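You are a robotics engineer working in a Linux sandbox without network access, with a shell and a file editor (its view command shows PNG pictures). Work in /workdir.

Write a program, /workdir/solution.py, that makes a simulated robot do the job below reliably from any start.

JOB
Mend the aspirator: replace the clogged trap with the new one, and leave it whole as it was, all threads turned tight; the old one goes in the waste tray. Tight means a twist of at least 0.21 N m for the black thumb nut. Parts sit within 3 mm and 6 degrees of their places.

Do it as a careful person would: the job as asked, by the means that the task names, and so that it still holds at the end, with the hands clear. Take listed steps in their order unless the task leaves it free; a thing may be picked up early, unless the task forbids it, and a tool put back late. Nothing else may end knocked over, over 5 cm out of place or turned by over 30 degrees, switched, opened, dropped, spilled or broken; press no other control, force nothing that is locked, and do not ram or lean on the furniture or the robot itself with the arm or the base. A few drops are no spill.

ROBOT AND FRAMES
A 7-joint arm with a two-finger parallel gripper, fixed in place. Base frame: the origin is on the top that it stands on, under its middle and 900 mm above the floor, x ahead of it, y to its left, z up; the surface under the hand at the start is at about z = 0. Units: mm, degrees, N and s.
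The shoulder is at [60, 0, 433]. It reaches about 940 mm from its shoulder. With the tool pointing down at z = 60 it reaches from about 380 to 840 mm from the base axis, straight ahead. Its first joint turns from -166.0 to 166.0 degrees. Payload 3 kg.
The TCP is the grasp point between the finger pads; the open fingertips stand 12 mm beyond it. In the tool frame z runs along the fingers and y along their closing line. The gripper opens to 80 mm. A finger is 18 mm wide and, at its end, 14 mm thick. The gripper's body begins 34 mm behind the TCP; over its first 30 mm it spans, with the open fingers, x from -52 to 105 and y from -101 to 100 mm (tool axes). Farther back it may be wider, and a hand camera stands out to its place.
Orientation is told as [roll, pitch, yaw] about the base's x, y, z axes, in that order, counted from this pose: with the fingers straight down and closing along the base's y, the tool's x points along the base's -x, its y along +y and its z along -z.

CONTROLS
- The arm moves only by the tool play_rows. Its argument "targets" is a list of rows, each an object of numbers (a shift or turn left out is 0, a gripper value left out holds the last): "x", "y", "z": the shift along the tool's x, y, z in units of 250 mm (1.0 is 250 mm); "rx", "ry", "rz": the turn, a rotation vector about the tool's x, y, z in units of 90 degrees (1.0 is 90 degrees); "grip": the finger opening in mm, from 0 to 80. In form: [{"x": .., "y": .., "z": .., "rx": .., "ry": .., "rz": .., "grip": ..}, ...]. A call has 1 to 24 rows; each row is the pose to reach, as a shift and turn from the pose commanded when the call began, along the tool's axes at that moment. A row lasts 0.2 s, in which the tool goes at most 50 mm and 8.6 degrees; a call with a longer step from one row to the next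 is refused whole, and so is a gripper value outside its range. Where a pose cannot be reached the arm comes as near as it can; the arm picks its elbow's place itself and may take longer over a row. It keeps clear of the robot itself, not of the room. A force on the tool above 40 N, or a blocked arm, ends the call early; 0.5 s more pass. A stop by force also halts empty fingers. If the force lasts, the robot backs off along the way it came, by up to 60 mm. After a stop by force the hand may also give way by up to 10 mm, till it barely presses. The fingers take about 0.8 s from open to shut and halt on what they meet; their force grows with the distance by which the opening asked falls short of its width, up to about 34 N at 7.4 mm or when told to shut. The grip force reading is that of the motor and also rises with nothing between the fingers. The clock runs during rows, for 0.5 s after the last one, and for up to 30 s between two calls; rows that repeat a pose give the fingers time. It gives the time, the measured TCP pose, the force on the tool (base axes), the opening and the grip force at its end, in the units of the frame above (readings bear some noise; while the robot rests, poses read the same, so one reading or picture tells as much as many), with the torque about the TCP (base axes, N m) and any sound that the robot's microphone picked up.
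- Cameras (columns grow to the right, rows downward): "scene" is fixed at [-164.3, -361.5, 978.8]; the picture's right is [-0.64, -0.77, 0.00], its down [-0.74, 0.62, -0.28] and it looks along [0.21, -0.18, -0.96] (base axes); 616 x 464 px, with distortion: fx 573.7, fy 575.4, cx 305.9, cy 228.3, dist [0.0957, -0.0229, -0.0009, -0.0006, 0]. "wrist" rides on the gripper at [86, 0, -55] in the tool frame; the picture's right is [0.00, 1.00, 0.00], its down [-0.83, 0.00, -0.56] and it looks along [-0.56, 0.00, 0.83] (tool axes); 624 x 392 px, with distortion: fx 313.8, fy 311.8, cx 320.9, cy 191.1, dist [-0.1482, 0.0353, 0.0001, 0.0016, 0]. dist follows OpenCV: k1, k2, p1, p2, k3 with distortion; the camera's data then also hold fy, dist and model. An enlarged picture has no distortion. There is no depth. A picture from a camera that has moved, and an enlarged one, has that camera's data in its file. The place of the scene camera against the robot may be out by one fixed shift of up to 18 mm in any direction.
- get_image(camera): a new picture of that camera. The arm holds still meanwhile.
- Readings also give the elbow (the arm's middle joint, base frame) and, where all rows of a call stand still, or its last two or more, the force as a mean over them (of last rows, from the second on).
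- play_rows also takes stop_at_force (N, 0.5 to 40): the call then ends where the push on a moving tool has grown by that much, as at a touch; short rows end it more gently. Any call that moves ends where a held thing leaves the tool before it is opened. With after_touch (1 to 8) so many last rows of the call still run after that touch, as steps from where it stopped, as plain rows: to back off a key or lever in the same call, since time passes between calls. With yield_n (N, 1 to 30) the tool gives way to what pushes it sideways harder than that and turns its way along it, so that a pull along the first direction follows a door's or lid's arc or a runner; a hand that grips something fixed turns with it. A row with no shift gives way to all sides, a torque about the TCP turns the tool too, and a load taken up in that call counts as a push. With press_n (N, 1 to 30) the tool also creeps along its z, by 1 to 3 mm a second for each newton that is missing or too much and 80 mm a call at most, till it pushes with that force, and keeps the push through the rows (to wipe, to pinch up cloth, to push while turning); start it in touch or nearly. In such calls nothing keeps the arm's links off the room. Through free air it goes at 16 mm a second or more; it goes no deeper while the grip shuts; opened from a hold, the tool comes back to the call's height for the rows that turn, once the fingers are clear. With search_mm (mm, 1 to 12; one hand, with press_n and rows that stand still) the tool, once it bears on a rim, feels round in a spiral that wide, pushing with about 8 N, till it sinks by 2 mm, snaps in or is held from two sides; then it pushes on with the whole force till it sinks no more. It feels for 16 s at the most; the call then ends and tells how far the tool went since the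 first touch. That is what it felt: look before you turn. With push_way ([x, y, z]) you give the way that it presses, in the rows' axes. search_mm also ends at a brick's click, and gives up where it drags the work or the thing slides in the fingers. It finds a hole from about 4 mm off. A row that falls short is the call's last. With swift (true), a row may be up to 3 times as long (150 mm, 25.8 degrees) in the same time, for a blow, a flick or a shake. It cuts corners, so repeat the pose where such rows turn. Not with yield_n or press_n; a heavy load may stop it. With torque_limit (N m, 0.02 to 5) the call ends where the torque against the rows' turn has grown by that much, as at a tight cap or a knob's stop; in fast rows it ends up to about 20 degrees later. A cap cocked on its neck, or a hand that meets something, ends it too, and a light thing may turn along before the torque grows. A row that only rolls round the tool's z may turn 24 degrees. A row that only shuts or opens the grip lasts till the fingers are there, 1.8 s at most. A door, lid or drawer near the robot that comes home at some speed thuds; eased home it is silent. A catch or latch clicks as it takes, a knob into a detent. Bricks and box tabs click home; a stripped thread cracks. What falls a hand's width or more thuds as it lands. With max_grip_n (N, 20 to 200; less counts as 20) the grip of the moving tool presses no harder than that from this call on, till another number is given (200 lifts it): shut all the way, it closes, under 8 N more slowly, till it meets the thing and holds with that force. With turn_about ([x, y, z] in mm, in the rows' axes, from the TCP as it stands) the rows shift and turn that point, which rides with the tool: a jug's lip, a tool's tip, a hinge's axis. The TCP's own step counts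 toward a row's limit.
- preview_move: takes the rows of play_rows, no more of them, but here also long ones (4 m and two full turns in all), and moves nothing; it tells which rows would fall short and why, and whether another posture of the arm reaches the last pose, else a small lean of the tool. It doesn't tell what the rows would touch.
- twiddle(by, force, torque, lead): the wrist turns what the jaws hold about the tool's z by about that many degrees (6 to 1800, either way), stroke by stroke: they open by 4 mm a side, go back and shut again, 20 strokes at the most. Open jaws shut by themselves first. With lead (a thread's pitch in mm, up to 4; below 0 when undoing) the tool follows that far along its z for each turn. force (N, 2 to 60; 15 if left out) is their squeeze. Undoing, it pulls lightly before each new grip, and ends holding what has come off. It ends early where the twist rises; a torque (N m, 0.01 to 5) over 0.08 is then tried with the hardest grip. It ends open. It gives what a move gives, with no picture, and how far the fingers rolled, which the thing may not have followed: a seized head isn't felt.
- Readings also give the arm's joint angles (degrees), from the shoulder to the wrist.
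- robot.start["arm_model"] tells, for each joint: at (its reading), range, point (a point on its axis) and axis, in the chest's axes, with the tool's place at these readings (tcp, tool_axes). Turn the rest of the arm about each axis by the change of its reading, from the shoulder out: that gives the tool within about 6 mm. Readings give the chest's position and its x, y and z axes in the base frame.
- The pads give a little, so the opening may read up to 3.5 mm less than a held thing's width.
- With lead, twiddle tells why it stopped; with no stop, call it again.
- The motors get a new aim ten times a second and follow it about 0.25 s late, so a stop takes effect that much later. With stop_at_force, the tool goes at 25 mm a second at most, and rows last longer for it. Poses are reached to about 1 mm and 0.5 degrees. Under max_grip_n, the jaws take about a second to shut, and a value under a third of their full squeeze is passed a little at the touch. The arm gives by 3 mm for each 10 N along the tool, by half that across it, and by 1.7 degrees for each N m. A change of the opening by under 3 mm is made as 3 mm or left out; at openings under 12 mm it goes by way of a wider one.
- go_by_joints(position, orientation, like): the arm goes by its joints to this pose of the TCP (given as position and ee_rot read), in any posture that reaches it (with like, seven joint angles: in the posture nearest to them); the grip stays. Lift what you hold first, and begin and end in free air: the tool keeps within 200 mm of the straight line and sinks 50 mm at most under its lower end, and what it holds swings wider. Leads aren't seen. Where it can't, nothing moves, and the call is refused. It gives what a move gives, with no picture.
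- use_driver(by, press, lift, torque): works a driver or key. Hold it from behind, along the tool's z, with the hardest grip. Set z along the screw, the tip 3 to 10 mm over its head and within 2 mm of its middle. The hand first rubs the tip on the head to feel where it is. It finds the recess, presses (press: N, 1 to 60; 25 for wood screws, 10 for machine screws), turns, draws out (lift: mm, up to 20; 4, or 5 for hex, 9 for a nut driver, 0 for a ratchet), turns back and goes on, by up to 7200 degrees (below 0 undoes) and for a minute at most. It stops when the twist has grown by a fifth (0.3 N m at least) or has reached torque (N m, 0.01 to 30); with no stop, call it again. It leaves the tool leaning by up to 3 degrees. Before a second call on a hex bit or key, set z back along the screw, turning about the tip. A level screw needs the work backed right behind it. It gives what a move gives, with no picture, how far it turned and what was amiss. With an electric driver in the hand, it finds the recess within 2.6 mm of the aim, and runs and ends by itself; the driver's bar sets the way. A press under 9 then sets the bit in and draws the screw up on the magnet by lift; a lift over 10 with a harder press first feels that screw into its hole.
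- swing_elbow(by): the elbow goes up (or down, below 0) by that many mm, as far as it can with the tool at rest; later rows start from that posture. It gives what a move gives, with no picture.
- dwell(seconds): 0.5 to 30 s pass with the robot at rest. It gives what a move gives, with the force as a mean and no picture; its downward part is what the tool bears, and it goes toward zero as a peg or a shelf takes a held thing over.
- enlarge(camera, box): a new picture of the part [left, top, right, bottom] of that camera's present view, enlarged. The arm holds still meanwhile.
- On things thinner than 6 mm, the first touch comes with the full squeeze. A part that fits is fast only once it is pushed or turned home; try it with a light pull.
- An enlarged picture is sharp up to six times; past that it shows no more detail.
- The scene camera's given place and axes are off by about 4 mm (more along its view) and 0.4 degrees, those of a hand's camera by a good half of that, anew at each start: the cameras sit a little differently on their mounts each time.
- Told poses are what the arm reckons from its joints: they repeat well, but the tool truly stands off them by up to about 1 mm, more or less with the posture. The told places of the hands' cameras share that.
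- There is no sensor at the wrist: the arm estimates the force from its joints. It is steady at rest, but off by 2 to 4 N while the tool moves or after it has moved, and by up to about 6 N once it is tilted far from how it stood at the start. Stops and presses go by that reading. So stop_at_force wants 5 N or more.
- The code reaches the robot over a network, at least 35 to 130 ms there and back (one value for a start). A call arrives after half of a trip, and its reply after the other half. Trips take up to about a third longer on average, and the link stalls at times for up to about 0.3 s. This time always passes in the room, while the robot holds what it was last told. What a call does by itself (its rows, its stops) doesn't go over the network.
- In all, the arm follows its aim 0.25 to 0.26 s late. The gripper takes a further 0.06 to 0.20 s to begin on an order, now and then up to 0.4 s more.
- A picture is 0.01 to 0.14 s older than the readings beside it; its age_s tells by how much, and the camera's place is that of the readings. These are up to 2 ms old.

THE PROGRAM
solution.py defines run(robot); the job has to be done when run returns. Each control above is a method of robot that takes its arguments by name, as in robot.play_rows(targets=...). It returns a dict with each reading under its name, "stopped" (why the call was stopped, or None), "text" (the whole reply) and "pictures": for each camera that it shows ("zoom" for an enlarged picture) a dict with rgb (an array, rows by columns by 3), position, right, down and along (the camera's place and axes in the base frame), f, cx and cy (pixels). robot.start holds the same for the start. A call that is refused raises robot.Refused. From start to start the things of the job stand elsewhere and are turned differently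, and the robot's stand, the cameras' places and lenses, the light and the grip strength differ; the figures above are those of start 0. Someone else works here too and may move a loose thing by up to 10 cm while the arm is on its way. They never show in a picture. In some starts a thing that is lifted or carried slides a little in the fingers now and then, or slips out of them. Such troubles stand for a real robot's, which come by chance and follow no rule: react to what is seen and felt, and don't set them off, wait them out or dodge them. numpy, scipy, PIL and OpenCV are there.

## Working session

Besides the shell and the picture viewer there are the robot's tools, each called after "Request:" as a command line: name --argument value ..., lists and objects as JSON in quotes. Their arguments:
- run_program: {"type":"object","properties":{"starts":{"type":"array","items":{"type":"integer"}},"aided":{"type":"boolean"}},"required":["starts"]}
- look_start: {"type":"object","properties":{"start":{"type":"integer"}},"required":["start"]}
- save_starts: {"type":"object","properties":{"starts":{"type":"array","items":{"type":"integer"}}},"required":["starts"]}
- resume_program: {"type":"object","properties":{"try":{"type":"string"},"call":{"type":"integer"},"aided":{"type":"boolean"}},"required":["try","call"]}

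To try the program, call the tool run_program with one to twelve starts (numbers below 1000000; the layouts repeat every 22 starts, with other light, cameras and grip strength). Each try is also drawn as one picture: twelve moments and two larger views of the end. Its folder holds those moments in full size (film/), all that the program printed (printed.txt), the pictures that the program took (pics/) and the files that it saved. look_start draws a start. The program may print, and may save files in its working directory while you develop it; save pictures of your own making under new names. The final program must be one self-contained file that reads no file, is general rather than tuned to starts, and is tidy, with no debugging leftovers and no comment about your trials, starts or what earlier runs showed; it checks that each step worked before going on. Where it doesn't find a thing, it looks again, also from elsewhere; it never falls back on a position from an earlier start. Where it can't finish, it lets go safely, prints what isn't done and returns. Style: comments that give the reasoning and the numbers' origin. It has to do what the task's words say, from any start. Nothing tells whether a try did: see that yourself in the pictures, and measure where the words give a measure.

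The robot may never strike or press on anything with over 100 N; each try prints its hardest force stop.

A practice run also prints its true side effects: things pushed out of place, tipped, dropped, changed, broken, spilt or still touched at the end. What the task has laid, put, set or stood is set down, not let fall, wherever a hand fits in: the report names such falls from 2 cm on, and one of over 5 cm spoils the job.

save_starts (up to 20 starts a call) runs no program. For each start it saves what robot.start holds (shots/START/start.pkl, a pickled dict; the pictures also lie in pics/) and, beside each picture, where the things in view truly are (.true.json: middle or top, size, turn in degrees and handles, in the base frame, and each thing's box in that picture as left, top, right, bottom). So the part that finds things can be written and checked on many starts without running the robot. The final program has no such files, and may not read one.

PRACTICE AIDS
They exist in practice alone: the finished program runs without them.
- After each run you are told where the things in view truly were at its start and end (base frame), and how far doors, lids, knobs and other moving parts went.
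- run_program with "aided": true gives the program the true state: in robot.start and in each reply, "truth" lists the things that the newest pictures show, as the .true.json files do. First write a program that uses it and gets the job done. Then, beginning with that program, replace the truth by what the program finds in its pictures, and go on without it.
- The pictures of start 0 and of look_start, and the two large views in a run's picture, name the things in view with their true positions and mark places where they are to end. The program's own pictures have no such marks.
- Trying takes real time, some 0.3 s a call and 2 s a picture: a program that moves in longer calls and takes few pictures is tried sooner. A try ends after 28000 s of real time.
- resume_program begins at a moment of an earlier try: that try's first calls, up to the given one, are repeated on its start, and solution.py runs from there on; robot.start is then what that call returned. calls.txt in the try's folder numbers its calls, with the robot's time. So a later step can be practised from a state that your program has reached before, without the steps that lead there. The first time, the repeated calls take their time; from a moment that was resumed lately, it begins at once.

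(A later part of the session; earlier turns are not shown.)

```bash
cd /workdir; sed -n 1,340p src/f_job.py
```

```text
# --------------------------------------------------------------------------------------- job

CLEAR_HEIGHT = NUT_SEAT + NUT.height + 22  # what travels keeps above this
GOOD_FIT = 0.5  # true fits score 0.6 to 0.95, chance ones up to about 0.35
# A stroke is 11 rows of 24 degrees, in the middle of the last joint's range.
STROKE, STROKE_START = 262.0, -86.0
TIGHT = 0.36  # N m: the 0.21 asked for and twice the noise of a reading


class Job:
    def __init__(self, robot):
        self.robot, self.arm = robot, Arm(robot)
        self.board = None
        self.held = None
        self.nuts = [Part("thumb nut", NUT, "black", NUT_SEAT, 15, 28, STUD_TIP - THREAD_START, side * STUD_X)
                     for side in (-1, 1)]
        # The holds keep the fingertips 1.5 to 4 mm over whatever lies under them in the stack.
        self.bar = Part("clamp bar", BAR, "grey", BAR_SEAT, 13.5, 23.2, STUD_TIP - BAR_SEAT)
        self.dome = Part("dome", DOME, "grey", 103, 21, 57.6, 20)
        self.baffle = Part("baffle", BAFFLE, "blue", 91, 28, 25, 9)
        self.old_trap = Part("clogged trap", TRAP, "brown", 54.5, 61.5, 12, 45)
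        self.new_trap = Part("new trap", TRAP, "yellow", 54.5, 61.5, 12, 45)
        self.tray = Part("waste tray", TRAY, "red")
        self.dome.opening = 80.0
        self.things = [*self.nuts, self.bar, self.dome, self.baffle, self.old_trap, self.new_trap, self.tray]
        self.steps = [("find the aspirator, the tray and the new trap", self.find_kit)]
        for part in (*self.nuts, self.bar, self.dome, self.baffle):
            self.add_step(f"take off the {part.name}", part, self.park)
        self.steps.append(("put the clogged trap in the tray", self.dispose))
        for part in (self.new_trap, self.baffle, self.dome, self.bar):
            self.add_step(f"fit the {part.name}", part, self.fit_in)
        for nut in self.nuts:
            self.add_step("screw on the thumb nut", nut, self.screw_on)
        self.steps.append(("tighten the thumb nuts", self.tighten_both))
        self.steps.append(("see that the clogged trap is still in the tray", self.dispose))

    def add_step(self, text, part, deliver):
        def step():
            if self.held is not part:
                self.take(part)
            deliver(part)
        self.steps.append((text, step))

    def do(self):
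        """Each step is tried until it works, backing off after a mishap."""
        while self.steps:
            for attempt in range(8):
                try:
                    if attempt:
                        self.back_off()
                    self.steps[0][1]()
                    break
                except Mishap as mishap:
                    print(f"Trying again to {self.steps[0][0]}: {mishap}")
            else:
                raise Trouble("it went wrong eight times")
            self.steps.pop(0)

    def back_off(self):
        if self.arm.least_width is None:
            if self.held is not None:
                self.held.pose, self.held = self.landing(self.held), None
            self.arm.grip(min(self.arm.width + 10, 80))
        self.arm.rise(max(0.0, self.travel_height() - self.arm.aim.p[2]), step=20)

    def withdraw(self):
        """Set down what is still held, on the board or else where it came from, and take the hand away."""
        def put_back(part):
            self.lower_onto(part, part.pose, self.along_bar())
            self.let_go(part)

        for put_away in (self.park, put_back):
            try:
                if self.held is not None:
                    self.back_off()
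                if self.held is not None:
                    put_away(self.held)
                self.back_off()
                self.arm.rise(max(0.0, 280 - self.arm.aim.p[2]))
                return
            except (Mishap, Trouble, self.robot.Refused) as problem:
                print(f"While withdrawing: {problem}")

    # ---- where things are

    def seat(self, part):
        return self.board @ Pose(part.place)

    def in_stack(self, part):
        return part.pose is not None and part.pose.p[2] > BASE_TOP + 2

    def level_under(self, p):
        """The height of what carries a thing that lies about here."""
        local, tray = self.board.to_local(p), self.tray.pose
        if outside_box(local - BASE_MIDDLE, BASE_HALF) < 0:
            return BASE_TOP
        if tray is not None and apart(p, tray.p) < TRAY.radius and outside_box(tray.to_local(p), TRAY.half) < 0:
            return tray.p[2] + TRAY_FLOOR
        return BOARD_TOP if outside_box(local, BOARD_HALF) < 0 else 0.0

    def landing(self, part):
        """Where to look first for a part that has left the fingers."""
        pose, seat = self.arm.tool @ part.in_hand, self.seat(part)
        if apart(pose.p, seat.p) < 15:
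            return seat
        return Pose(at_height(pose.p, self.level_under(pose.p)), rot_z(pose.yaw))

    def lying_about(self, but=None):
        return [thing for thing in self.things
                if thing.pose is not None and not self.in_stack(thing) and thing not in (but, self.held)]

    def blocks(self, but=None):
        return fixed_blocks(self.board) + [block_of(thing) for thing in self.things
                                           if thing.pose is not None and thing not in (but, self.held)]

    def travel_height(self):
        return CLEAR_HEIGHT + (12 if self.held is None else self.held.hold)

    def go(self, goal, opening=None):
        self.arm.travel(goal, self.travel_height(), opening)

    def along_bar(self):
        """The yaw at which the hand fits between the studs, with the camera on the robot's side."""
        away = abs(wrap(self.board.yaw - azimuth(self.board.p))) < 90
        return self.board.yaw + (0 if away else 180)

    def find_kit(self):
        self.find_aspirator()
        self.calibrate()
        for part in (*self.nuts, self.bar, self.dome, self.baffle, self.old_trap):
            part.pose = self.seat(part)
        for thing in (self.new_trap, self.tray):
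            self.search_for(thing)

    def find_aspirator(self):
        """The fixed camera tells roughly where it is; the hand camera has to confirm it. The arm
        may hide it from the fixed camera, so it moves aside for further looks."""
        for swing in (0, 35, -70, 105):
            if swing:
                side = azimuth(self.arm.aim.p) + swing
                side = float(np.clip(side, -120, 120))
                self.arm.move(Pose(at_height(SHOULDER, 450) + 450 * rot_z(side)[:, 0], attitude(side)))
            scene = View(self.robot.get_image(camera="scene")["pictures"]["scene"])
            self.board, score = max(find_board(scene), find_board(self.arm.look()), key=lambda f: f[1])
            if score < 1.2:  # true finds score 1.6 to 2.3
                continue
            self.arm.travel(Pose(at_height(self.board.p, 290), attitude(self.along_bar())), 330, 80)
            self.board, quality = fit(self.arm.look(), CLAMP, self.board, self.board,
                                      [45, 45, 0, 0, 0, 7], [5, 5, 0, 0, 0, 3], 2.5)
            if quality > 0.4:
                return
        raise Trouble("the aspirator is not to be seen")

    def calibrate(self):
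        """The hand camera sits some mm off its told place. Seen from several places and sides,
        the nuts give its true mount and the board's frame together."""
        sights = []
        for roll, aside, height in ((0, 0, 280), (-86, 40, 235), (0, 60, 235), (0, -60, 235),
                                    (88, -40, 235), (176, 0, 235)):
            yaw = azimuth(self.board.p) + roll
            self.arm.move(Pose(at_height(self.board.p, height) + aside * rot_z(yaw)[:, 1], attitude(yaw)))
            for nut in self.nuts:
                guess = self.seat(nut)
                view = self.arm.zoom(NUT, guess, 12)
                pose, quality = fit(view, NUT, guess, guess, [9, 9, 0, 0, 0, 0], [3, 3, 3, 0, 0, 0])
                if quality > GOOD_FIT:
                    sights.append((view, nut.place + NUT.height * UP, view.project(pose.p + NUT.height * UP)))
        if len(sights) < 9:
            raise Mishap("the nuts were not seen clearly")

        def frame(values):
            return Pose([*values[6:8], 0], rot_z(values[8]))

        def misfit(values):
            errors = [values[:3] / 2.5, values[3:6] / 0.25]  # the mount's stated errors
            for view, top, pixel in sights:
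                view.set_mount(values[:6])
                point = frame(values).to_world(top)
                errors.append((view.project(point) - pixel) / view.scale(point) / 0.2)
            return np.concatenate(errors)

        values = least_squares(misfit, np.r_[np.zeros(6), self.board.p[:2], self.board.yaw],
                               loss="soft_l1", f_scale=2).x
        self.arm.mount, self.board = values[:6], frame(values)
        self.arm.screens = [(HOUSING, self.board)]

    def scan(self, view, thing, around, radius, ruled_out=()):
        """The best (quality, pose) of a thing standing within radius of a point, in a wide picture.
        The search goes by tiles, since the outline changes with the angle of view. Only a nut is
        small enough to have landed on the aspirator's base."""
        shape, turns = thing.shape, not isinstance(thing.shape, Round)
        taken = [other.pose.p for other in self.lying_about(thing) if other is not self.tray] + list(ruled_out)

        def possible(p):
            return (abs(self.level_under(p) - p[2]) < 10
                    and all(block.distance(p) > NUT.radius for block in tower_blocks(self.board))
                    and all(apart(view.project(p), view.project(q)) > 20 * view.scale(p) for q in taken))

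        finds = []
        for offset in lattice([radius, radius, 0], 70):
            middle = around + self.board.R @ offset
            local = self.board.to_local(middle)
            on_base = shape is NUT and outside_box(local - BASE_MIDDLE, BASE_HALF) < 36
            for level in (BOARD_TOP, BASE_TOP) if on_base else (BOARD_TOP,):
                tile = Pose(at_height(middle, level), self.board.R)
                if outside_box(local, BOARD_HALF) < 100 and view.shows(view.project(tile.p), -30):
                    finds += [(score * colour_match(view, shape, pose, thing.colour), pose)
                              for score, pose in search(view, shape, tile, tile, [36, 36, 0, 0, 0, 90 * turns], 3.0)
                              if possible(pose.p)]
        best = (0.0, None)
        for _, pose in sorted(finds, key=lambda f: -f[0])[:3]:
            if thing is not self.tray:  # along the line of sight to the level that it is over
                sight = pose.p + shape.height / 2 * UP - view.camera.p
                pose = pose.shifted(sight * (self.level_under(pose.p) - pose.p[2]) / sight[2])
            pose, quality = fit(view, shape, pose, pose, [3, 3, 0, 0, 0, 3 * turns], [3, 3, 0, 0, 0, 3 * turns], 1.5)
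            quality *= ramp(colour_match(view, shape, pose, thing.colour), 0.2, 0.6)
            best = max(best, (quality, pose), key=lambda f: f[0])
        return best

    def search_for(self, thing, ruled_out=()):
        """Look over the board, from its front and then from its ends, nearest places first."""
        last = TRAY_PLACE if thing is self.tray else -TRAY_PLACE
        last = last if thing.pose is None else self.board.to_local(thing.pose.p)
        places = sorted((-170, 0, 170), key=lambda x: abs(x - last[0]))
        for turned, y in ((90, -20), (0, 0), (180, 0)):
            for x in places:
                p = self.board.to_world([x, y, 270])
                yaw = yaw_and_tilt(Pose(p, attitude(self.board.yaw + turned)))[0]
                yaw = np.clip(yaw, azimuth(p) + ROLL_MIN, azimuth(p) + ROLL_MAX)
                self.go(Pose(p, attitude(yaw)), 80 if self.held is None else None)
                quality, pose = self.scan(self.arm.look(), thing, p, 210, ruled_out)
                if quality > GOOD_FIT:
                    thing.pose = pose
                    return
        raise Trouble(f"the {thing.name} is not to be seen")

    def glance(self):
        """Someone may have moved something: check what lies near the hand."""
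        view = self.arm.look()
        for thing in self.lying_about():
            if apart(thing.pose.p, self.arm.tool.p) > 250 or thing is self.old_trap:
                continue
            quality = fit(view, thing.shape, thing.pose, thing.pose, [3, 3, 0, 0, 0, 0], [3, 3, 0, 0, 0, 0], 1.5)[1]
            if quality < GOOD_FIT:
                quality, pose = self.scan(view, thing, thing.pose.p, 70)
                if quality > GOOD_FIT + 0.1:
                    thing.pose = pose

    def see(self, part, span):
        """A close look at a part that lies about, within span mm of where it was. Returns its pose,
        or None."""
        spin = 0 if isinstance(part.shape, Round) else 1
        view = self.arm.zoom(part.shape, part.pose, span + 3)
        pose, quality = fit(view, part.shape, part.pose, part.pose, [span, span, 0, 0, 0, 0.6 * span * spin],
                            [3, 3, 0.3, 0, 0, 3 * spin], 1.0)
        return pose if quality > GOOD_FIT else None

    def see_in_stack(self, part, low=0.0, high=9.0):
        """A close look at a part from low to high mm over its seat. As a rule it is centred and
        level there, and only its height is in question. Returns its pose, or None."""
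        seat, spin = self.seat(part), part is self.bar
        enough = 0.35 if part is self.bar else GOOD_FIT  # steel on white scores 0.55, no bar 0.2
        guess, span = seat.raised((low + high) / 2), (high - low) / 2
        view = self.arm.zoom(part.shape, guess, span + 3)
        pose, quality = fit(view, part.shape, guess, guess, [1, 1, span, 0, 0, 0], [0.3, 0.3, 3, 0, 0, spin], 1.0)
        if quality > enough:
            return seat.raised(pose.p[2] - seat.p[2])
        guess = seat.raised(min(part.entry, 20) / 2 + 5)
        pose, quality = fit(self.arm.zoom(part.shape, guess, 24), part.shape, guess, guess,
                            [8, 8, 14, 15, 15, 0], [3, 3, 3, 3, 3, spin], 2.0)
        return pose if quality > enough + 0.1 else None

    def is_home(self, part, pose):
        """A low reading is no fault: a part's edges may be mistaken for those just under them."""
        return pose.p[2] < part.place[2] + 2.5 and pose.tilt < 3 and apart(pose.p, self.seat(part).p) < 2

    # ---- taking

    def grasp_for(self, part):
        """The tool's pose to grip a part: in the stack along the bar, on the board with the most
        room, as upright as the reach allows and, if that does as well, as it was let go."""
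        p = part.pose.to_world(part.hold * UP)
        if self.in_stack(part):
            return Pose(p, attitude(self.along_bar()))
        yaws = part.pose.yaw + (np.array([0, 180]) if part is self.bar else np.arange(0, 360, 10))
        wanted = self.arm.aim if part.last_grasp is None else part.last_grasp
        blocks, hand = self.blocks(part), hand_points(part.opening)
        best = (-np.inf, None)
        for yaw in yaws:
            for pitch in range(-44, 45, 4):
                tool = Pose(p + 9 * np.sin(np.radians(abs(pitch))) * UP * (part.hold < 20), attitude(yaw, pitch))
                if reachable(tool):
                    room = min(clearance(tool.to_world(hand), self.board, blocks), 10)
                    swing = angle_between(tool.R[:, 1], wanted.R[:, 1])
                    best = max(best, (2 * room - abs(pitch) - 0.6 * np.sqrt(swing), tool), key=lambda f: f[0])
        if best[1] is None:
            raise Trouble(f"the {part.name} is out of reach")
        return best[1]

    def locate(self, part):
        """Hover over a part and see just how it lies; if it is gone, search for it."""
        ruled_out = []
        for attempt in range(4):
            tool = self.grasp_for(part)
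            self.go(tool.raised(75), part.opening)
            pose = self.see_in_stack(part) if self.in_stack(part) else self.see(part, 12)
            if pose is not None:
                home = self.in_stack(part) and self.is_home(part, pose)
                part.pose, part.last_grasp = self.seat(part) if home else pose, tool
                return
            if attempt:  # what the search found is not the part
                ruled_out.append(part.pose.p)
            self.search_for(part, ruled_out)
        raise Mishap(f"the {part.name} is not seen from close by")

    def take(self, part):
        self.locate(part)
        arm, stacked = self.arm, self.in_stack(part)
        if stacked and part in self.nuts and part.pose.p[2] < THREAD_START + 2:
            return self.unscrew(part)
        tool = self.grasp_for(part)
        over = part.shape.height - part.hold + 18  # the fingertips 6 mm over its top
        self.go(tool.raised(over))
        arm.settle(tool.raised(over))
        if not stacked:
            pose = self.see(part, 5)
            if pose is None or apart(pose.p, part.pose.p) > 2:
                raise Mishap(f"the {part.name} has moved")
        if arm.move(tool, step=4, stop_at_force=9):
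            raise Mishap("the fingers met something")
        arm.settle(tool)
        self.close_on(part)
        if arm.rise(part.entry + 8 if stacked else 20, step=5, stop_at_force=20):
            raise Mishap(f"the {part.name} is stuck")

    def close_on(self, part):
        self.arm.grip(0, max_grip_n=200)
        if abs(self.arm.width - part.width) > 3:
            raise Mishap(f"the jaws read {self.arm.width:.0f} mm on the {part.name}")
```

```bash
cd /workdir; sed -n 340,650p src/f_job.py
```

```text
            raise Mishap(f"the jaws read {self.arm.width:.0f} mm on the {part.name}")
        self.held, self.arm.least_width = part, part.width - 4.5
        # The jaws turn it square to their faces and centre it between them.
        held = self.arm.tool.inverse() @ part.pose
        axis, middle = held.R[:, 2], held.to_world(part.hold * UP)
        part.in_hand = swung(held, turn_onto(axis, axis * [1, 0, 1]), middle).shifted(middle * [0, -1, 0])

    def let_go(self, part):
        """Open, and lift the fingers clear."""
        arm = self.arm
        part.pose, part.last_grasp = arm.tool @ part.in_hand, arm.aim
        self.held, arm.least_width = None, None
        arm.grip(part.opening)
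        arm.rise(75, step=15)

    def measure_hold(self, part):
        """See how the part sits in the fingers. One picture tells its distance, and so its place
        across the fingers, only to about 0.7 mm, which the grasp itself tells better. So it is
        taken to have slid along the fingers at most, unless the picture clearly shows more."""
        tool, expected, long = self.arm.tool, self.arm.tool @ part.in_hand, part is self.bar
        view = self.arm.zoom(part.shape, expected, 9)
        pose, quality = fit(view, part.shape, expected, tool, [0, 0, 6, 0, 0, 0], [0, 1, 3, 0, 2 * long, long], 0.6)
        for spans, step in (([6, 0, 6, 0, 8, 0], 1.0), ([14, 0, 22, 0, 45, 0], 1.6)):
            free, better = fit(view, part.shape, expected, tool, spans, [3, 1, 3, 0.5, 3, long], step)
            if better > quality + 0.1:
                pose, quality = free, better
            if quality > GOOD_FIT:
                part.in_hand = tool.inverse() @ pose
                return True
        return False

    # ---- setting down

    def standing(self, part, target):
        """The tool's pose at which the held part just touches down on a target. Where the tool
        cannot hold it upright, it comes down on an edge and rocks flat when it is let go."""
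        tool = target @ part.in_hand.inverse()
        tilt = yaw_and_tilt(tool)[1]
        excess = max(np.linalg.norm(tilt) - 12, 0)  # beyond this the camera would hang too low
        tool = leaned(swung(tool, -unit(tilt + 1e-9) * excess, tool.p), target.p)
        edges = (tool @ part.in_hand).to_world(part.shape.outline(1e3 * UP)[0])
        return tool.raised(target.p[2] - min(edges[:, 2].min(), (tool @ part.in_hand).p[2]))

    def set_down(self, part, target):
        """Stand the held part at a pose, by touch."""
        self.go(self.standing(part, target).raised(28))
        seen = self.measure_hold(part)
        tool = self.standing(part, target)
        if seen and self.arm.move(tool.raised(5), step=3, stop_at_force=8):
            raise Mishap("something is in the way")
        lowest = min(tool.p[2], target.p[2] + part.hold) - 12
        if not self.arm.move(Pose(at_height(tool.p, lowest), tool.R), step=2.5, stop_at_force=7):
            raise Mishap("nothing was felt under it")
        self.let_go(part)
        part.pose = Pose(at_height(part.pose.p, target.p[2]), rot_z(part.pose.yaw))

    def parking_place(self, part):
        """A free place on the board: with room for part and hand, near the aspirator, and away
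        from the board's front edge, beyond which the table ends."""
        grasp = part.in_hand.inverse()
        if angle_between(-grasp.R[:, 2], UP) > 12:  # so far askew, it is left to rock flat
            grasp = Pose(part.hold * UP, attitude(yaw_and_tilt(grasp)[0]))
        points = np.vstack([rounded_box(part.shape.half, part.shape.corner, 0)[0][::2], [[0, 0, 0]]])
        hand = grasp.to_world(hand_points(part.opening))
        spots = self.board.to_world(lattice([*BOARD_HALF, 0], 10) + BOARD_TOP * UP)
        spots = spots[strain(spots) < 60]
        blocks, choices = self.blocks(), []
        # By the time that the part is fetched, the clogged trap will stand out of the tray.
        later = blocks + [Block(Pose(self.tray_spot()), TRAP.half, TRAP.radius, self.tray_spot()[2] + TRAP.height)]
        for yaw in self.board.yaw + np.arange(0, 360, 30):
            plan = spots[:, None] + points @ rot_z(yaw).T
            local = self.board.to_local(plan)
            on_board = part.shape.corner / 3 - outside_box(local, BOARD_HALF).max(axis=1)
            room = np.minimum(clearance(plan, self.board, blocks) - 5, on_board)
            free = np.flatnonzero(room > 2)
            hands = spots[free, None] + hand @ rot_z(yaw).T
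            room = np.minimum(room[free], clearance(hands, self.board, blocks))
            swing = angle_between((rot_z(yaw) @ grasp.R)[:, 0], self.arm.aim.R[:, 0])
            merit = (8 * np.clip(np.minimum(room, clearance(hands, self.board, later)), -5, 15)
                     - 0.3 * np.linalg.norm(spots[free] - self.board.p, axis=1) - 3 * strain(spots[free])
                     + np.minimum(local[free, :, 1].min(axis=1) + 100, 0) - 0.1 * swing)
            choices += [(m, spots[i], yaw) for m, i, r in zip(merit, free, room) if r > 2]
        for _, spot, yaw in sorted(choices, key=lambda c: -c[0]):
            if reachable(Pose(spot, rot_z(yaw)) @ grasp):
                return Pose(spot, rot_z(yaw))
        raise Trouble(f"there is no room for the {part.name}")

    def park(self, part):
        self.measure_hold(part)
        for _ in range(3):
            target = self.parking_place(part)
            tool = self.standing(part, target)
            self.go(Pose(at_height(tool.p, self.travel_height()), tool.R))
            before = [thing.pose for thing in self.lying_about()]
            self.glance()
            if before == [thing.pose for thing in self.lying_about()]:
                break
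        self.set_down(part, target)

    def tray_spot(self):
        """The place in the tray, with 8 mm of room round the trap, that is easiest to reach."""
        tray = self.tray.pose
        spots = tray.to_world(lattice([*(TRAY.half - 3 - TRAP.radius - 8), 0], 4) + TRAY_FLOOR * UP)
        return min(spots, key=lambda p: apart(p, tray.p) + 5 * strain(p))

    def over_tray(self, tool_for):
        """Go to the pose that tool_for gives for the place in the tray, and follow the tray if it
        has moved."""
        for _ in range(3):
            self.go(tool_for(self.tray_spot()))
            pose = self.see(self.tray, 12)
            if pose is None:
                self.search_for(self.tray)
            else:
                moved, self.tray.pose = apart(pose.p, self.tray.pose.p), pose
                if moved < 5:
                    return
        raise Mishap("the tray is not seen from close by")

    def trap_in_tray(self):
        """Standing or lying, the brown trap covers a sixth of the tray or more."""
        self.over_tray(lambda spot: Pose(at_height(spot, 200), attitude(azimuth(spot))))
        inside = self.tray.pose.to_world(lattice([*(TRAY.half - 6), 0], 3) + 20 * UP)
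        return likeness("brown", self.arm.look().colours(inside)).mean() > 0.06

    def dispose(self):
        trap = self.old_trap
        if self.held is not trap:
            if not self.in_stack(trap) and self.trap_in_tray():
                return
            self.take(trap)
        self.measure_hold(trap)

        def facing_out(spot):
            return Pose(spot, rot_z(azimuth(spot) - yaw_and_tilt(trap.in_hand.inverse())[0]))

        self.over_tray(lambda spot: self.standing(trap, facing_out(spot)).raised(60))
        self.set_down(trap, facing_out(self.tray_spot()))
        if not self.trap_in_tray():
            raise Mishap("it is not seen in the tray")

    # ---- fitting

    def lower_onto(self, part, seat, yaw):
        """Bring the held part down into its seat, the tool at about this yaw. The part's own turn
        is free, except for the bar's."""
        arm = self.arm

        def tool():
            grasp = part.in_hand.inverse()
            spin = yaw - yaw_and_tilt(Pose(seat.p, seat.R) @ grasp)[0]
            return seat @ Pose(np.zeros(3), rot_z(180 * round(spin / 180) if part is self.bar else spin)) @ grasp

        self.measure_hold(part)
        if angle_between(-part.in_hand.R[:, 2], UP) > 5:  # a leaning hand would hit the studs
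            self.park(part)
            self.take(part)
        self.go(tool().raised(part.entry + 14))
        if not self.measure_hold(part):
            raise Mishap(f"the {part.name} is not seen in the fingers")
        tool = tool()
        arm.settle(tool.raised(part.entry + 3))
        if part is self.bar:
            self.wiggle_down(tool)
        arm.move(tool.raised(-6), step=2.5, stop_at_force=12)
        if arm.tool.p[2] - tool.p[2] > 2 and part is not self.bar:  # on a rim: feel for the hole
            arm.send([{}] * 3, arm.aim, press_n=10, search_mm=6)
        gap = arm.tool.p[2] - tool.p[2]
        if gap > 2:
            raise Mishap(f"the {part.name} stops {gap:.0f} mm over its seat")

    def wiggle_down(self, tool):
        """The bar's holes are close on the studs' shanks, which begin under the threads, 10 mm over
        its seat. Pushed there, the bar would catch at one end and tip; so it sinks slowly past
        that height while it circles and turns to and fro by about a millimetre."""
        arm = self.arm
        for k in range(1, 8):  # if it meets a stud's tip, it tries again a little to one side
            if not arm.move(Pose(at_height(arm.aim.p, tool.p[2] + 12), tool.R), step=2.5, stop_at_force=6):
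                break
            arm.rise(3)
            arm.settle(tool.raised(self.bar.entry + 3).shifted(0.9 * rot_z(137.5 * k)[:, 0]))
        else:
            raise Mishap("the clamp bar does not go over the studs")
        sway = [min(1.0, k / 4, (36 - k) / 4) for k in range(1, 37)]
        arm.play([Pose(tool.raised(11.5 - k / 8).p + 1.2 * size * rot_z(55 * k)[:, 0],
                       rot_z(1.1 * size * np.sin(0.6 * k)) @ tool.R) for k, size in enumerate(sway)])

    def fit_in(self, part):
        seat = self.seat(part)
        self.lower_onto(part, seat, self.along_bar())
        self.let_go(part)
        pose = self.see_in_stack(part, -4, 6)
        if pose is None or not self.is_home(part, pose):
            raise Mishap(f"the {part.name} is not home")
        part.pose = seat

    # ---- threads

    def over_nut(self, nut, roll):
        """Put the open fingers round a nut on its stud."""
        tool = Pose(nut.pose.p + nut.hold * UP, attitude(azimuth(nut.pose.p) + roll))
        self.go(tool.raised(20), nut.width + 12)
        self.arm.settle(tool.raised(20))
        if self.arm.move(tool, step=5, stop_at_force=9):
            raise Mishap("the fingers met something")
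        self.arm.settle(tool)

    def follow_nut(self, nut):
        """See how high the nut between the open fingers stands, and go to that height."""
        height = nut.pose.p[2] - NUT_SEAT
        pose = self.see_in_stack(nut, height - 3, height + 3)
        if pose is None or pose.tilt > 5:
            raise Mishap("the nut is not seen level on its stud")
        nut.pose = pose
        self.arm.move(Pose(at_height(self.arm.aim.p, pose.p[2] + nut.hold), self.arm.aim.R))

    def stroke(self, nut, angle, squeeze=200):
        self.arm.roll(angle, 0, max_grip_n=squeeze)
        if abs(self.arm.width - nut.width) > 3:
            raise Mishap(f"the jaws read {self.arm.width:.0f} mm on the nut")
        nut.pose = nut.pose.raised(angle / 360 * PITCH)

    def unscrew(self, nut):
        arm = self.arm
        self.over_nut(nut, STROKE_START)
        for _ in range(16):  # nine strokes bring it off
            self.follow_nut(nut)
            self.stroke(nut, STROKE)
            if nut.pose.p[2] > THREAD_START - 0.5:
                # A light pull: on its thread the nut holds the tool back by most of the way.
                self.close_on(nut)
                start, aim = arm.tool.p[2], arm.aim
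                arm.rise(4.5, step=1.5)
                if arm.tool.p[2] - start > 2.8 and not arm.rise(nut.entry + 8, step=2.5, stop_at_force=10):
                    return
                arm.move(aim)
                self.held, arm.least_width = None, None
            arm.roll(-STROKE, nut.width + 12)
        raise Mishap("the nut does not come off")

    def screw_on(self, nut):
        """Set the nut on its stud and run it down to a third of a turn short of the bar."""
        arm = self.arm
        start = Pose(at_height(self.seat(nut).p, THREAD_START), self.board.R)
        self.lower_onto(nut, start, azimuth(start.p) + STROKE_START + STROKE)
        arm.rise(0.7)
        nut.pose = start
        self.held, arm.least_width = None, None
        for _ in range(16):
            angle = min(STROKE, (nut.pose.p[2] - NUT_SEAT) / PITCH * 360 - 120)
            if angle < 30:
                arm.rise(40, step=15)
                return
            self.stroke(nut, -angle, 20)  # so softly held, it turns the fingers aside at 0.45 N m
            arm.roll(angle, nut.width + 12)
            self.follow_nut(nut)
        raise Mishap("the nut does not go down")

    def tighten(self, nut):
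        """Turn in small steps, with the jaws as a slipping clutch. The nut's eight flats are 11 mm
        long: to push jaws that squeeze with 28 N apart, it has to resist with 0.31 N m, and with
        friction that makes about 0.5. So it is tight once the jaws ride up from its flats and the
        wrist confirms the twist. That reading has an offset, which is first taken with open jaws."""
        arm, step = self.arm, 6.0

        def twist():
            arm.roll(-step)
            return arm.reply["wrist_torque"][2]

        for squeeze in (28, 28, 28, 200):
            self.over_nut(nut, STROKE_START + STROKE)
            self.follow_nut(nut)
            offset = np.mean([twist() for _ in range(7)][1:])
            arm.grip(0, max_grip_n=squeeze)
            twists, widths, tight = [], [arm.width], False
            while not tight and len(twists) < STROKE / step - 8:
                twists.append(twist() - offset)
                widths.append(arm.width)
                flats = min(widths[-4:])
                riding_up = flats < nut.width - 0.3 and arm.width > flats + 0.6 and arm.width > widths[-2]
                tight = riding_up and max(twists[-4:]) > TIGHT or np.mean(twists[-3:]) > 0.65
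            arm.grip(nut.width + 12)
            if tight:
                self.follow_nut(nut)
                arm.rise(40, step=15)
                if nut.pose.p[2] > NUT_SEAT + 2:
                    raise Trouble("a thumb nut is tight before the stack is closed")
                return
        raise Mishap("the nut does not get tight")

    def tighten_both(self):
        """The one nut eases the other, so the first is tried again."""
        for nut in (self.nuts[1], self.nuts[0], self.nuts[1]):
            self.tighten(nut)


def run(robot):
    job = Job(robot)
    try:
        job.do()
    except (Trouble, robot.Refused) as problem:
        print(f"Stopped: {problem}. Not done: " + "; ".join(text for text, _ in job.steps) + ".")
    job.withdraw()
```

Request:
run_program --starts '[46,47,48,49,50,51,52,53,54,58,60,66]'

```text
start 46: the program ran to its end; ended at 1031 s after 657 calls; force stops 0; side effects: none; picture: runs/016_start46/film.png
truly, at the start (base frame, mm): new trap middle [668.0, 316.0, 40.0], turned 45.0 degrees; blue baffle middle [464.0, 278.0, 107.0], turned -140.0 degrees; clear dome middle [464.0, 278.0, 117.0], turned -140.0 degrees; clamp bar middle [465.0, 278.0, 136.0], turned -140.0 degrees; black thumb nut middle [506.0, 313.0, 149.0], turned -140.0 degrees; black thumb nut middle [423.0, 243.0, 149.0], turned -140.0 degrees; suction waste top [325.0, 95.0, 12.0], turned -140.0 degrees; aspirator middle [469.0, 273.0, 81.0], turned -140.0 degrees; aspirator board middle [464.0, 278.0, 4.0], turned -140.0 degrees
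truly, at the end (base frame, mm): blue baffle middle [465.0, 279.0, 107.0], turned -129.0 degrees; clear dome middle [465.0, 279.0, 117.0], turned -140.0 degrees; clamp bar middle [465.0, 279.0, 136.0], turned -140.0 degrees; black thumb nut middle [506.0, 313.0, 149.0], turned 46.0 degrees; black thumb nut middle [423.0, 244.0, 149.0], turned -11.0 degrees; clogged trap middle [358.0, 81.0, 44.0], turned -162.0 degrees; suction waste top [325.0, 95.0, 12.0], turned -140.0 degrees; waste tray middle [325.0, 95.0, 22.0], turned -140.0 degrees; aspirator middle [469.0, 273.0, 81.0], turned -140.0 degrees; leaflet middle [629.0, -13.0, 133.0], turned -139.0 degrees; aspirator board middle [464.0, 278.0, 4.0], turned -140.0 degrees; folded scrub top middle [263.0, -223.0, 29.0], turned -138.0 degrees; folded scrub top middle [270.0, -224.0, 9.0], turned -141.0 degrees
sim 1030.7 real 2017 cpu 48

start 47: the program ran to its end; ended at 1020 s after 656 calls; force stops 0; side effects: none; picture: runs/016_start47/film.png
truly, at the start (base frame, mm): new trap middle [557.0, 544.0, 40.0], turned 143.0 degrees; blue baffle middle [355.0, 376.0, 107.0], turned -124.0 degrees; clear dome middle [355.0, 376.0, 117.0], turned -124.0 degrees; clamp bar middle [355.0, 376.0, 136.0], turned -124.0 degrees; black thumb nut middle [385.0, 421.0, 149.0], turned -124.0 degrees; black thumb nut middle [325.0, 331.0, 149.0], turned -124.0 degrees; suction waste top [271.0, 161.0, 12.0], turned -124.0 degrees; aspirator middle [361.0, 372.0, 81.0], turned -124.0 degrees
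truly, at the end (base frame, mm): blue baffle middle [356.0, 377.0, 107.0], turned -124.0 degrees; clear dome middle [356.0, 377.0, 117.0], turned -125.0 degrees; clamp bar middle [356.0, 376.0, 136.0], turned -124.0 degrees; black thumb nut middle [385.0, 421.0, 149.0], turned 49.0 degrees; black thumb nut middle [325.0, 332.0, 149.0], turned -30.0 degrees; clogged trap middle [305.0, 156.0, 44.0], turned -148.0 degrees; suction waste top [271.0, 162.0, 12.0], turned -124.0 degrees; waste tray middle [271.0, 162.0, 22.0], turned -124.0 degrees; aspirator middle [361.0, 372.0, 81.0], turned -124.0 degrees; leaflet middle [596.0, 221.0, 133.0], turned -116.0 degrees; aspirator board middle [355.0, 376.0, 4.0], turned -124.0 degrees; folded scrub top middle [296.0, -161.0, 29.0], turned -123.0 degrees; folded scrub top middle [303.0, -161.0, 9.0], turned -125.0 degrees
sim 1020.4 real 2010 cpu 49

start 48: the program ran to its end; ended at 531 s after 300 calls; force stops 0; side effects: none; picture: runs/016_start48/film.png
truly, at the start (base frame, mm): new trap middle [552.0, 104.0, 40.0], turned 171.0 degrees; blue baffle middle [435.0, 182.0, 107.0], turned -148.0 degrees; clear dome middle [435.0, 182.0, 117.0], turned -148.0 degrees; clamp bar middle [435.0, 182.0, 136.0], turned -148.0 degrees; black thumb nut middle [481.0, 211.0, 149.0], turned -148.0 degrees; black thumb nut middle [390.0, 153.0, 149.0], turned -148.0 degrees; suction waste top [272.0, 20.0, 12.0], turned -148.0 degrees; leaflet middle [627.0, -58.0, 133.0], turned -149.0 degrees; waste tray middle [272.0, 20.0, 22.0], turned -148.0 degrees; folded scrub top middle [167.0, -286.0, 29.0], turned -146.0 degrees
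truly, at the end (base frame, mm): new trap middle [552.0, 104.0, 40.0], turned 171.0 degrees; blue baffle middle [435.0, 184.0, 107.0], turned -152.0 degrees; clear dome middle [576.0, 354.0, 22.0], turned -117.0 degrees; clamp bar middle [614.0, 237.0, 13.0], turned -87.0 degrees; black thumb nut middle [546.0, 252.0, 16.0], turned 52.0 degrees; black thumb nut middle [517.0, 316.0, 16.0], turned 52.0 degrees; clogged trap middle [435.0, 183.0, 86.0], turned -148.0 degrees; suction waste top [272.0, 20.0, 12.0], turned -148.0 degrees; aspirator middle [439.0, 176.0, 81.0], turned -148.0 degrees; aspirator board middle [435.0, 183.0, 4.0], turned -148.0 degrees; waste tray middle [272.0, 20.0, 22.0], turned -148.0 degrees; leaflet middle [627.0, -58.0, 133.0], turned -149.0 degrees
Trying again to take off the baffle: something is in the way
Trying again to take off the baffle: something is in the way
Trying again to take off the baffle: something is in the way
Trying again to take off the baffle: something is in the way
Trying again to take off the baffle: something is in the way
Trying again to take off the baffle: something is in the way
Trying again to take off the baffle: something is in the way
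Trying again to take off the baffle: something is in the way
Stopped: it went wrong eight times. Not done: take off the baffle; put the clogged trap in the tray; fit the new trap; fit the baffle; fit the dome; fit the clamp bar; screw on the thumb nut; screw on the thumb nut; tighten the thumb nuts; see that the clogged trap is still in the tray.
While withdrawing: something is in the way
sim 531.0 real 1081 cpu 48

start 49: the program ran to its end; ended at 685 s after 480 calls; force stops 0; side effects: none; picture: runs/016_start49/film.png
truly, at the start (base frame, mm): new trap middle [276.0, 714.0, 40.0], turned -54.0 degrees; blue baffle middle [157.0, 507.0, 107.0], turned -98.0 degrees; clear dome middle [157.0, 507.0, 117.0], turned -98.0 degrees; clamp bar middle [157.0, 507.0, 136.0], turned -98.0 degrees; black thumb nut middle [165.0, 560.0, 149.0], turned -98.0 degrees; black thumb nut middle [150.0, 453.0, 149.0], turned -98.0 degrees; suction waste top [176.0, 277.0, 12.0], turned -98.0 degrees; aspirator middle [165.0, 506.0, 81.0], turned -98.0 degrees; leaflet middle [468.0, 404.0, 133.0], turned -91.0 degrees; aspirator board middle [157.0, 507.0, 4.0], turned -98.0 degrees; waste tray middle [176.0, 277.0, 22.0], turned -98.0 degrees
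truly, at the end (base frame, mm): new trap middle [276.0, 714.0, 40.0], turned -54.0 degrees; blue baffle middle [246.0, 636.0, 24.0], turned -98.0 degrees; clear dome middle [196.0, 703.0, 22.0], turned -158.0 degrees; clamp bar middle [132.0, 692.0, 13.0], turned -98.0 degrees; black thumb nut middle [174.0, 636.0, 16.0], turned 90.0 degrees; black thumb nut middle [61.0, 389.0, 16.0], turned 90.0 degrees; clogged trap middle [206.0, 289.0, 44.0], turned -127.0 degrees; suction waste top [176.0, 277.0, 12.0], turned -98.0 degrees; waste tray middle [176.0, 277.0, 22.0], turned -98.0 degrees; aspirator middle [165.0, 506.0, 81.0], turned -98.0 degrees; leaflet middle [468.0, 404.0, 133.0], turned -91.0 degrees; aspirator board middle [157.0, 507.0, 4.0], turned -98.0 degrees; folded scrub top middle [341.0, -1.0, 29.0], turned -97.0 degrees; folded scrub top middle [348.0, 2.0, 9.0], turned -99.0 degrees
Trying again to put the clogged trap in the tray: it is not seen in the tray
Trying again to put the clogged trap in the tray: it is not seen in the tray
Trying again to put the clogged trap in the tray: it is not seen in the tray
Trying again to put the clogged trap in the tray: it is not seen in the tray
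Trying again to put the clogged trap in the tray: it is not seen in the tray
Trying again to put the clogged trap in the tray: it is not seen in the tray
Trying again to put the clogged trap in the tray: it is not seen in the tray
Trying again to put the clogged trap in the tray: it is not seen in the tray
Stopped: it went wrong eight times. Not done: put the clogged trap in the tray; fit the new trap; fit the baffle; fit the dome; fit the clamp bar; screw on the thumb nut; screw on the thumb nut; tighten the thumb nuts; see that the clogged trap is still in the tray.
sim 684.7 real 1175 cpu 53

start 50: the program ran to its end; ended at 1129 s after 697 calls; force stops 0; side effects: none; picture: runs/016_start50/film.png
truly, at the start (base frame, mm): new trap middle [261.0, -333.0, 40.0], turned -102.0 degrees; blue baffle middle [160.0, -492.0, 107.0], turned -80.0 degrees; clear dome middle [160.0, -492.0, 117.0], turned -80.0 degrees; clamp bar middle [161.0, -492.0, 136.0], turned -80.0 degrees; black thumb nut middle [151.0, -439.0, 149.0], turned -80.0 degrees; black thumb nut middle [170.0, -545.0, 149.0], turned -80.0 degrees; suction waste top [250.0, -704.0, 12.0], turned -80.0 degrees; leaflet middle [487.0, -458.0, 133.0], turned -72.0 degrees; aspirator middle [168.0, -491.0, 81.0], turned -80.0 degrees; rumpled scrub top middle [289.0, 21.0, 44.0], its own corners (two of the hem, then the upper outer ends) [[314.0, -70.0, 3.0], [268.0, 28.0, 2.0], [430.0, -35.0, 12.0], [242.0, -58.0, 1.0]], the middle of its top edge [301.0, 135.0, 5.0], 12% lying open; aspirator board middle [161.0, -492.0, 4.0], turned -80.0 degrees
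truly, at the end (base frame, mm): blue baffle middle [159.0, -490.0, 107.0], turned -75.0 degrees; clear dome middle [160.0, -490.0, 117.0], turned -79.0 degrees; clamp bar middle [158.0, -490.0, 136.0], turned -82.0 degrees; black thumb nut middle [151.0, -436.0, 149.0], turned 2.0 degrees; black thumb nut middle [166.0, -543.0, 149.0], turned 80.0 degrees; clogged trap middle [249.0, -704.0, 44.0], turned -75.0 degrees; suction waste top [250.0, -705.0, 12.0], turned -80.0 degrees; waste tray middle [250.0, -705.0, 22.0], turned -80.0 degrees; aspirator middle [166.0, -489.0, 81.0], turned -82.0 degrees; aspirator board middle [161.0, -492.0, 4.0], turned -80.0 degrees; leaflet middle [487.0, -458.0, 133.0], turned -72.0 degrees; folded scrub top middle [493.0, -918.0, 29.0], turned -79.0 degrees; folded scrub top middle [498.0, -913.0, 9.0], turned -81.0 degrees
Trying again to screw on the thumb nut: the nut is not seen level on its stud
sim 1129.0 real 2335 cpu 54

start 51: the program ran to its end; ended at 950 s after 613 calls; force stops 0; side effects: none; picture: runs/016_start51/film.png
truly, at the start (base frame, mm): new trap middle [592.0, 440.0, 40.0], turned 174.0 degrees; blue baffle middle [390.0, 386.0, 107.0], turned -127.0 degrees; clear dome middle [390.0, 386.0, 117.0], turned -127.0 degrees; clamp bar middle [390.0, 386.0, 136.0], turned -127.0 degrees; black thumb nut middle [422.0, 429.0, 149.0], turned -127.0 degrees; black thumb nut middle [357.0, 343.0, 149.0], turned -127.0 degrees; suction waste top [294.0, 177.0, 12.0], turned -127.0 degrees; folded scrub top middle [301.0, -147.0, 29.0], turned -126.0 degrees; leaflet middle [643.0, 206.0, 133.0], turned -122.0 degrees; folded scrub top middle [308.0, -147.0, 9.0], turned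 -129.0 degrees; waste tray middle [294.0, 177.0, 22.0], turned -127.0 degrees
truly, at the end (base frame, mm): blue baffle middle [391.0, 387.0, 107.0], turned -127.0 degrees; clear dome middle [390.0, 387.0, 117.0], turned -127.0 degrees; clamp bar middle [390.0, 386.0, 136.0], turned -127.0 degrees; black thumb nut middle [422.0, 429.0, 149.0], turned 76.0 degrees; black thumb nut middle [357.0, 343.0, 149.0], turned 154.0 degrees; clogged trap middle [329.0, 170.0, 44.0], turned -142.0 degrees; suction waste top [294.0, 177.0, 12.0], turned -127.0 degrees; waste tray middle [294.0, 177.0, 22.0], turned -127.0 degrees; aspirator middle [396.0, 382.0, 81.0], turned -127.0 degrees; aspirator board middle [390.0, 386.0, 4.0], turned -127.0 degrees; leaflet middle [643.0, 206.0, 133.0], turned -122.0 degrees; folded scrub top middle [301.0, -147.0, 29.0], turned -126.0 degrees; folded scrub top middle [308.0, -147.0, 9.0], turned -129.0 degrees
sim 949.6 real 1915 cpu 48

start 52: the program ran to its end; ended at 1000 s after 664 calls; force stops 0; side effects: none; picture: runs/016_start52/film.png
truly, at the start (base frame, mm): new trap middle [682.0, 388.0, 40.0], turned -96.0 degrees; blue baffle middle [455.0, 300.0, 107.0], turned -137.0 degrees; clear dome middle [455.0, 300.0, 117.0], turned -137.0 degrees; clamp bar middle [455.0, 300.0, 136.0], turned -137.0 degrees; black thumb nut middle [495.0, 336.0, 149.0], turned -137.0 degrees; black thumb nut middle [415.0, 263.0, 149.0], turned -137.0 degrees; suction waste top [324.0, 110.0, 12.0], turned -137.0 degrees; aspirator middle [460.0, 294.0, 81.0], turned -137.0 degrees; aspirator board middle [455.0, 300.0, 4.0], turned -137.0 degrees; waste tray middle [324.0, 110.0, 22.0], turned -137.0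 degrees; leaflet middle [648.0, 30.0, 133.0], turned -118.0 degrees
truly, at the end (base frame, mm): blue baffle middle [456.0, 300.0, 107.0], turned -138.0 degrees; clear dome middle [456.0, 300.0, 117.0], turned -138.0 degrees; clamp bar middle [455.0, 299.0, 136.0], turned -137.0 degrees; black thumb nut middle [495.0, 336.0, 149.0], turned 116.0 degrees; black thumb nut middle [415.0, 263.0, 149.0], turned 115.0 degrees; clogged trap middle [357.0, 97.0, 44.0], turned -161.0 degrees; suction waste top [324.0, 110.0, 12.0], turned -137.0 degrees; waste tray middle [324.0, 110.0, 22.0], turned -137.0 degrees; aspirator middle [460.0, 294.0, 81.0], turned -137.0 degrees; leaflet middle [648.0, 30.0, 133.0], turned -118.0 degrees; aspirator board middle [455.0, 300.0, 4.0], turned -137.0 degrees; folded scrub top middle [274.0, -209.0, 29.0], turned -136.0 degrees; folded scrub top middle [281.0, -211.0, 9.0], turned -139.0 degrees
sim 999.9 real 2015 cpu 49

start 53: the program ran to its end; ended at 1013 s after 631 calls; force stops 0; side effects: none; picture: runs/016_start53/film.png
truly, at the start (base frame, mm): new trap middle [722.0, 305.0, 40.0], turned 71.0 degrees; blue baffle middle [494.0, 242.0, 107.0], turned -146.0 degrees; clear dome middle [494.0, 242.0, 117.0], turned -146.0 degrees; clamp bar middle [494.0, 242.0, 136.0], turned -146.0 degrees; black thumb nut middle [539.0, 272.0, 149.0], turned -146.0 degrees; black thumb nut middle [449.0, 212.0, 149.0], turned -146.0 degrees; suction waste top [336.0, 75.0, 12.0], turned -146.0 degrees
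truly, at the end (base frame, mm): blue baffle middle [495.0, 242.0, 107.0], turned -146.0 degrees; clear dome middle [495.0, 242.0, 117.0], turned -147.0 degrees; clamp bar middle [495.0, 242.0, 136.0], turned -146.0 degrees; black thumb nut middle [539.0, 272.0, 149.0], turned 26.0 degrees; black thumb nut middle [449.0, 212.0, 149.0], turned 118.0 degrees; clogged trap middle [367.0, 57.0, 44.0], turned -169.0 degrees; suction waste top [336.0, 75.0, 12.0], turned -146.0 degrees; waste tray middle [336.0, 75.0, 22.0], turned -146.0 degrees; aspirator middle [498.0, 236.0, 81.0], turned -146.0 degrees; leaflet middle [641.0, -9.0, 133.0], turned -145.0 degrees; aspirator board middle [494.0, 242.0, 4.0], turned -146.0 degrees; folded scrub top middle [239.0, -234.0, 29.0], turned -145.0 degrees; folded scrub top middle [246.0, -236.0, 9.0], turned -147.0 degrees
sim 1013.3 real 1983 cpu 49

start 54: the program ran to its end; ended at 1116 s after 684 calls; force stops 0; side effects: none; picture: runs/016_start54/film.png
truly, at the start (base frame, mm): new trap middle [168.0, -306.0, 40.0], turned -172.0 degrees; blue baffle middle [114.0, -499.0, 107.0], turned -86.0 degrees; clear dome middle [114.0, -499.0, 117.0], turned -86.0 degrees; clamp bar middle [114.0, -499.0, 136.0], turned -86.0 degrees; black thumb nut middle [110.0, -445.0, 149.0], turned -86.0 degrees; black thumb nut middle [118.0, -553.0, 149.0], turned -86.0 degrees; suction waste top [179.0, -720.0, 12.0], turned -86.0 degrees; aspirator middle [122.0, -498.0, 81.0], turned -86.0 degrees; aspirator board middle [114.0, -499.0, 4.0], turned -86.0 degrees
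truly, at the end (base frame, mm): blue baffle middle [114.0, -500.0, 107.0], turned -87.0 degrees; clear dome middle [114.0, -500.0, 117.0], turned -86.0 degrees; clamp bar middle [115.0, -499.0, 136.0], turned -86.0 degrees; black thumb nut middle [111.0, -445.0, 149.0], turned 31.0 degrees; black thumb nut middle [118.0, -552.0, 149.0], turned 63.0 degrees; clogged trap middle [180.0, -719.0, 44.0], turned -83.0 degrees; suction waste top [180.0, -720.0, 12.0], turned -86.0 degrees; waste tray middle [180.0, -720.0, 22.0], turned -86.0 degrees; aspirator middle [122.0, -498.0, 81.0], turned -86.0 degrees; aspirator board middle [114.0, -499.0, 4.0], turned -86.0 degrees; leaflet middle [436.0, -491.0, 133.0], turned -92.0 degrees; folded scrub top middle [398.0, -959.0, 29.0], turned -85.0 degrees; folded scrub top middle [403.0, -954.0, 9.0], turned -87.0 degrees
Trying again to put the clogged trap in the tray: it slipped out of the fingers
Trying again to fit the baffle: the baffle has moved
Trying again to fit the dome: it slipped out of the fingers
sim 1115.5 real 2029 cpu 55

start 58: the program ran to its end; ended at 1091 s after 693 calls; force stops 0; side effects: none; picture: runs/016_start58/film.png
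truly, at the start (base frame, mm): new trap middle [340.0, -179.0, 40.0], turned -117.0 degrees; blue baffle middle [358.0, -410.0, 107.0], turned -58.0 degrees; clear dome middle [358.0, -410.0, 117.0], turned -58.0 degrees; clamp bar middle [359.0, -409.0, 136.0], turned -58.0 degrees; black thumb nut middle [330.0, -364.0, 149.0], turned -58.0 degrees; black thumb nut middle [387.0, -456.0, 149.0], turned -58.0 degrees; suction waste top [519.0, -575.0, 12.0], turned -58.0 degrees
truly, at the end (base frame, mm): blue baffle middle [358.0, -411.0, 107.0], turned -59.0 degrees; clear dome middle [358.0, -410.0, 117.0], turned -58.0 degrees; clamp bar middle [358.0, -409.0, 136.0], turned -59.0 degrees; black thumb nut middle [330.0, -364.0, 149.0], turned -85.0 degrees; black thumb nut middle [386.0, -456.0, 149.0], turned -50.0 degrees; clogged trap middle [520.0, -575.0, 44.0], turned -52.0 degrees; suction waste top [519.0, -575.0, 12.0], turned -58.0 degrees; waste tray middle [519.0, -575.0, 22.0], turned -58.0 degrees; aspirator middle [365.0, -406.0, 81.0], turned -59.0 degrees; aspirator board middle [358.0, -410.0, 4.0], turned -58.0 degrees; leaflet middle [615.0, -233.0, 133.0], turned -62.0 degrees; folded scrub top middle [824.0, -685.0, 29.0], turned -57.0 degrees; folded scrub top middle [826.0, -678.0, 9.0], turned -60.0 degrees
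sim 1091.1 real 2158 cpu 49

start 60: the program ran to its end; ended at 1102 s after 695 calls; force stops 0; side effects: none; picture: runs/016_start60/film.png
truly, at the start (base frame, mm): new trap middle [182.0, -270.0, 40.0], turned -36.0 degrees; blue baffle middle [59.0, -453.0, 107.0], turned -94.0 degrees; clear dome middle [59.0, -453.0, 117.0], turned -94.0 degrees; clamp bar middle [59.0, -453.0, 136.0], turned -94.0 degrees; black thumb nut middle [63.0, -399.0, 149.0], turned -94.0 degrees; black thumb nut middle [55.0, -507.0, 149.0], turned -94.0 degrees; suction waste top [93.0, -681.0, 12.0], turned -94.0 degrees; aspirator middle [66.0, -453.0, 81.0], turned -94.0 degrees; leaflet middle [374.0, -461.0, 133.0], turned -95.0 degrees; aspirator board middle [59.0, -453.0, 4.0], turned -94.0 degrees; waste tray middle [93.0, -681.0, 22.0], turned -94.0 degrees
truly, at the end (base frame, mm): blue baffle middle [59.0, -453.0, 107.0], turned -94.0 degrees; clear dome middle [60.0, -453.0, 117.0], turned -95.0 degrees; clamp bar middle [58.0, -453.0, 136.0], turned -94.0 degrees; black thumb nut middle [62.0, -399.0, 149.0], turned 39.0 degrees; black thumb nut middle [54.0, -507.0, 149.0], turned -114.0 degrees; clogged trap middle [93.0, -681.0, 44.0], turned -87.0 degrees; suction waste top [93.0, -681.0, 12.0], turned -94.0 degrees; waste tray middle [93.0, -681.0, 22.0], turned -94.0 degrees; aspirator middle [66.0, -454.0, 81.0], turned -94.0 degrees; aspirator board middle [59.0, -453.0, 4.0], turned -94.0 degrees; leaflet middle [374.0, -461.0, 133.0], turned -95.0 degrees; folded scrub top middle [276.0, -947.0, 29.0], turned -93.0 degrees; folded scrub top middle [282.0, -944.0, 9.0], turned -95.0 degrees
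Trying again to screw on the thumb nut: the nut is not seen level on its stud
Trying again to screw on the thumb nut: the arm did not get there
sim 1101.6 real 2180 cpu 50

start 66: the program ran to its end; ended at 954 s after 600 calls; force stops 0; side effects: none; picture: runs/016_start66/film.png
truly, at the start (base frame, mm): new trap middle [154.0, -316.0, 40.0], turned 73.0 degrees; blue baffle middle [23.0, -532.0, 107.0], turned -97.0 degrees; clear dome middle [23.0, -532.0, 117.0], turned -97.0 degrees; clamp bar middle [23.0, -532.0, 136.0], turned -97.0 degrees; black thumb nut middle [30.0, -479.0, 149.0], turned -97.0 degrees; black thumb nut middle [16.0, -586.0, 149.0], turned -97.0 degrees; suction waste top [44.0, -762.0, 12.0], turned -97.0 degrees; aspirator middle [30.0, -533.0, 81.0], turned -97.0 degrees
truly, at the end (base frame, mm): blue baffle middle [23.0, -533.0, 107.0], turned -97.0 degrees; clear dome middle [23.0, -533.0, 117.0], turned -98.0 degrees; clamp bar middle [22.0, -532.0, 136.0], turned -98.0 degrees; black thumb nut middle [30.0, -479.0, 149.0], turned -86.0 degrees; black thumb nut middle [16.0, -586.0, 149.0], turned 116.0 degrees; clogged trap middle [38.0, -745.0, 44.0], turned -98.0 degrees; suction waste top [44.0, -762.0, 12.0], turned -97.0 degrees; waste tray middle [44.0, -762.0, 22.0], turned -97.0 degrees; aspirator middle [30.0, -533.0, 81.0], turned -98.0 degrees; aspirator board middle [23.0, -532.0, 4.0], turned -97.0 degrees; leaflet middle [346.0, -613.0, 133.0], turned -111.0 degrees; folded scrub top middle [212.0, -1038.0, 29.0], turned -96.0 degrees; folded scrub top middle [218.0, -1035.0, 9.0], turned -99.0 degrees
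sim 953.5 real 1887 cpu 49
```

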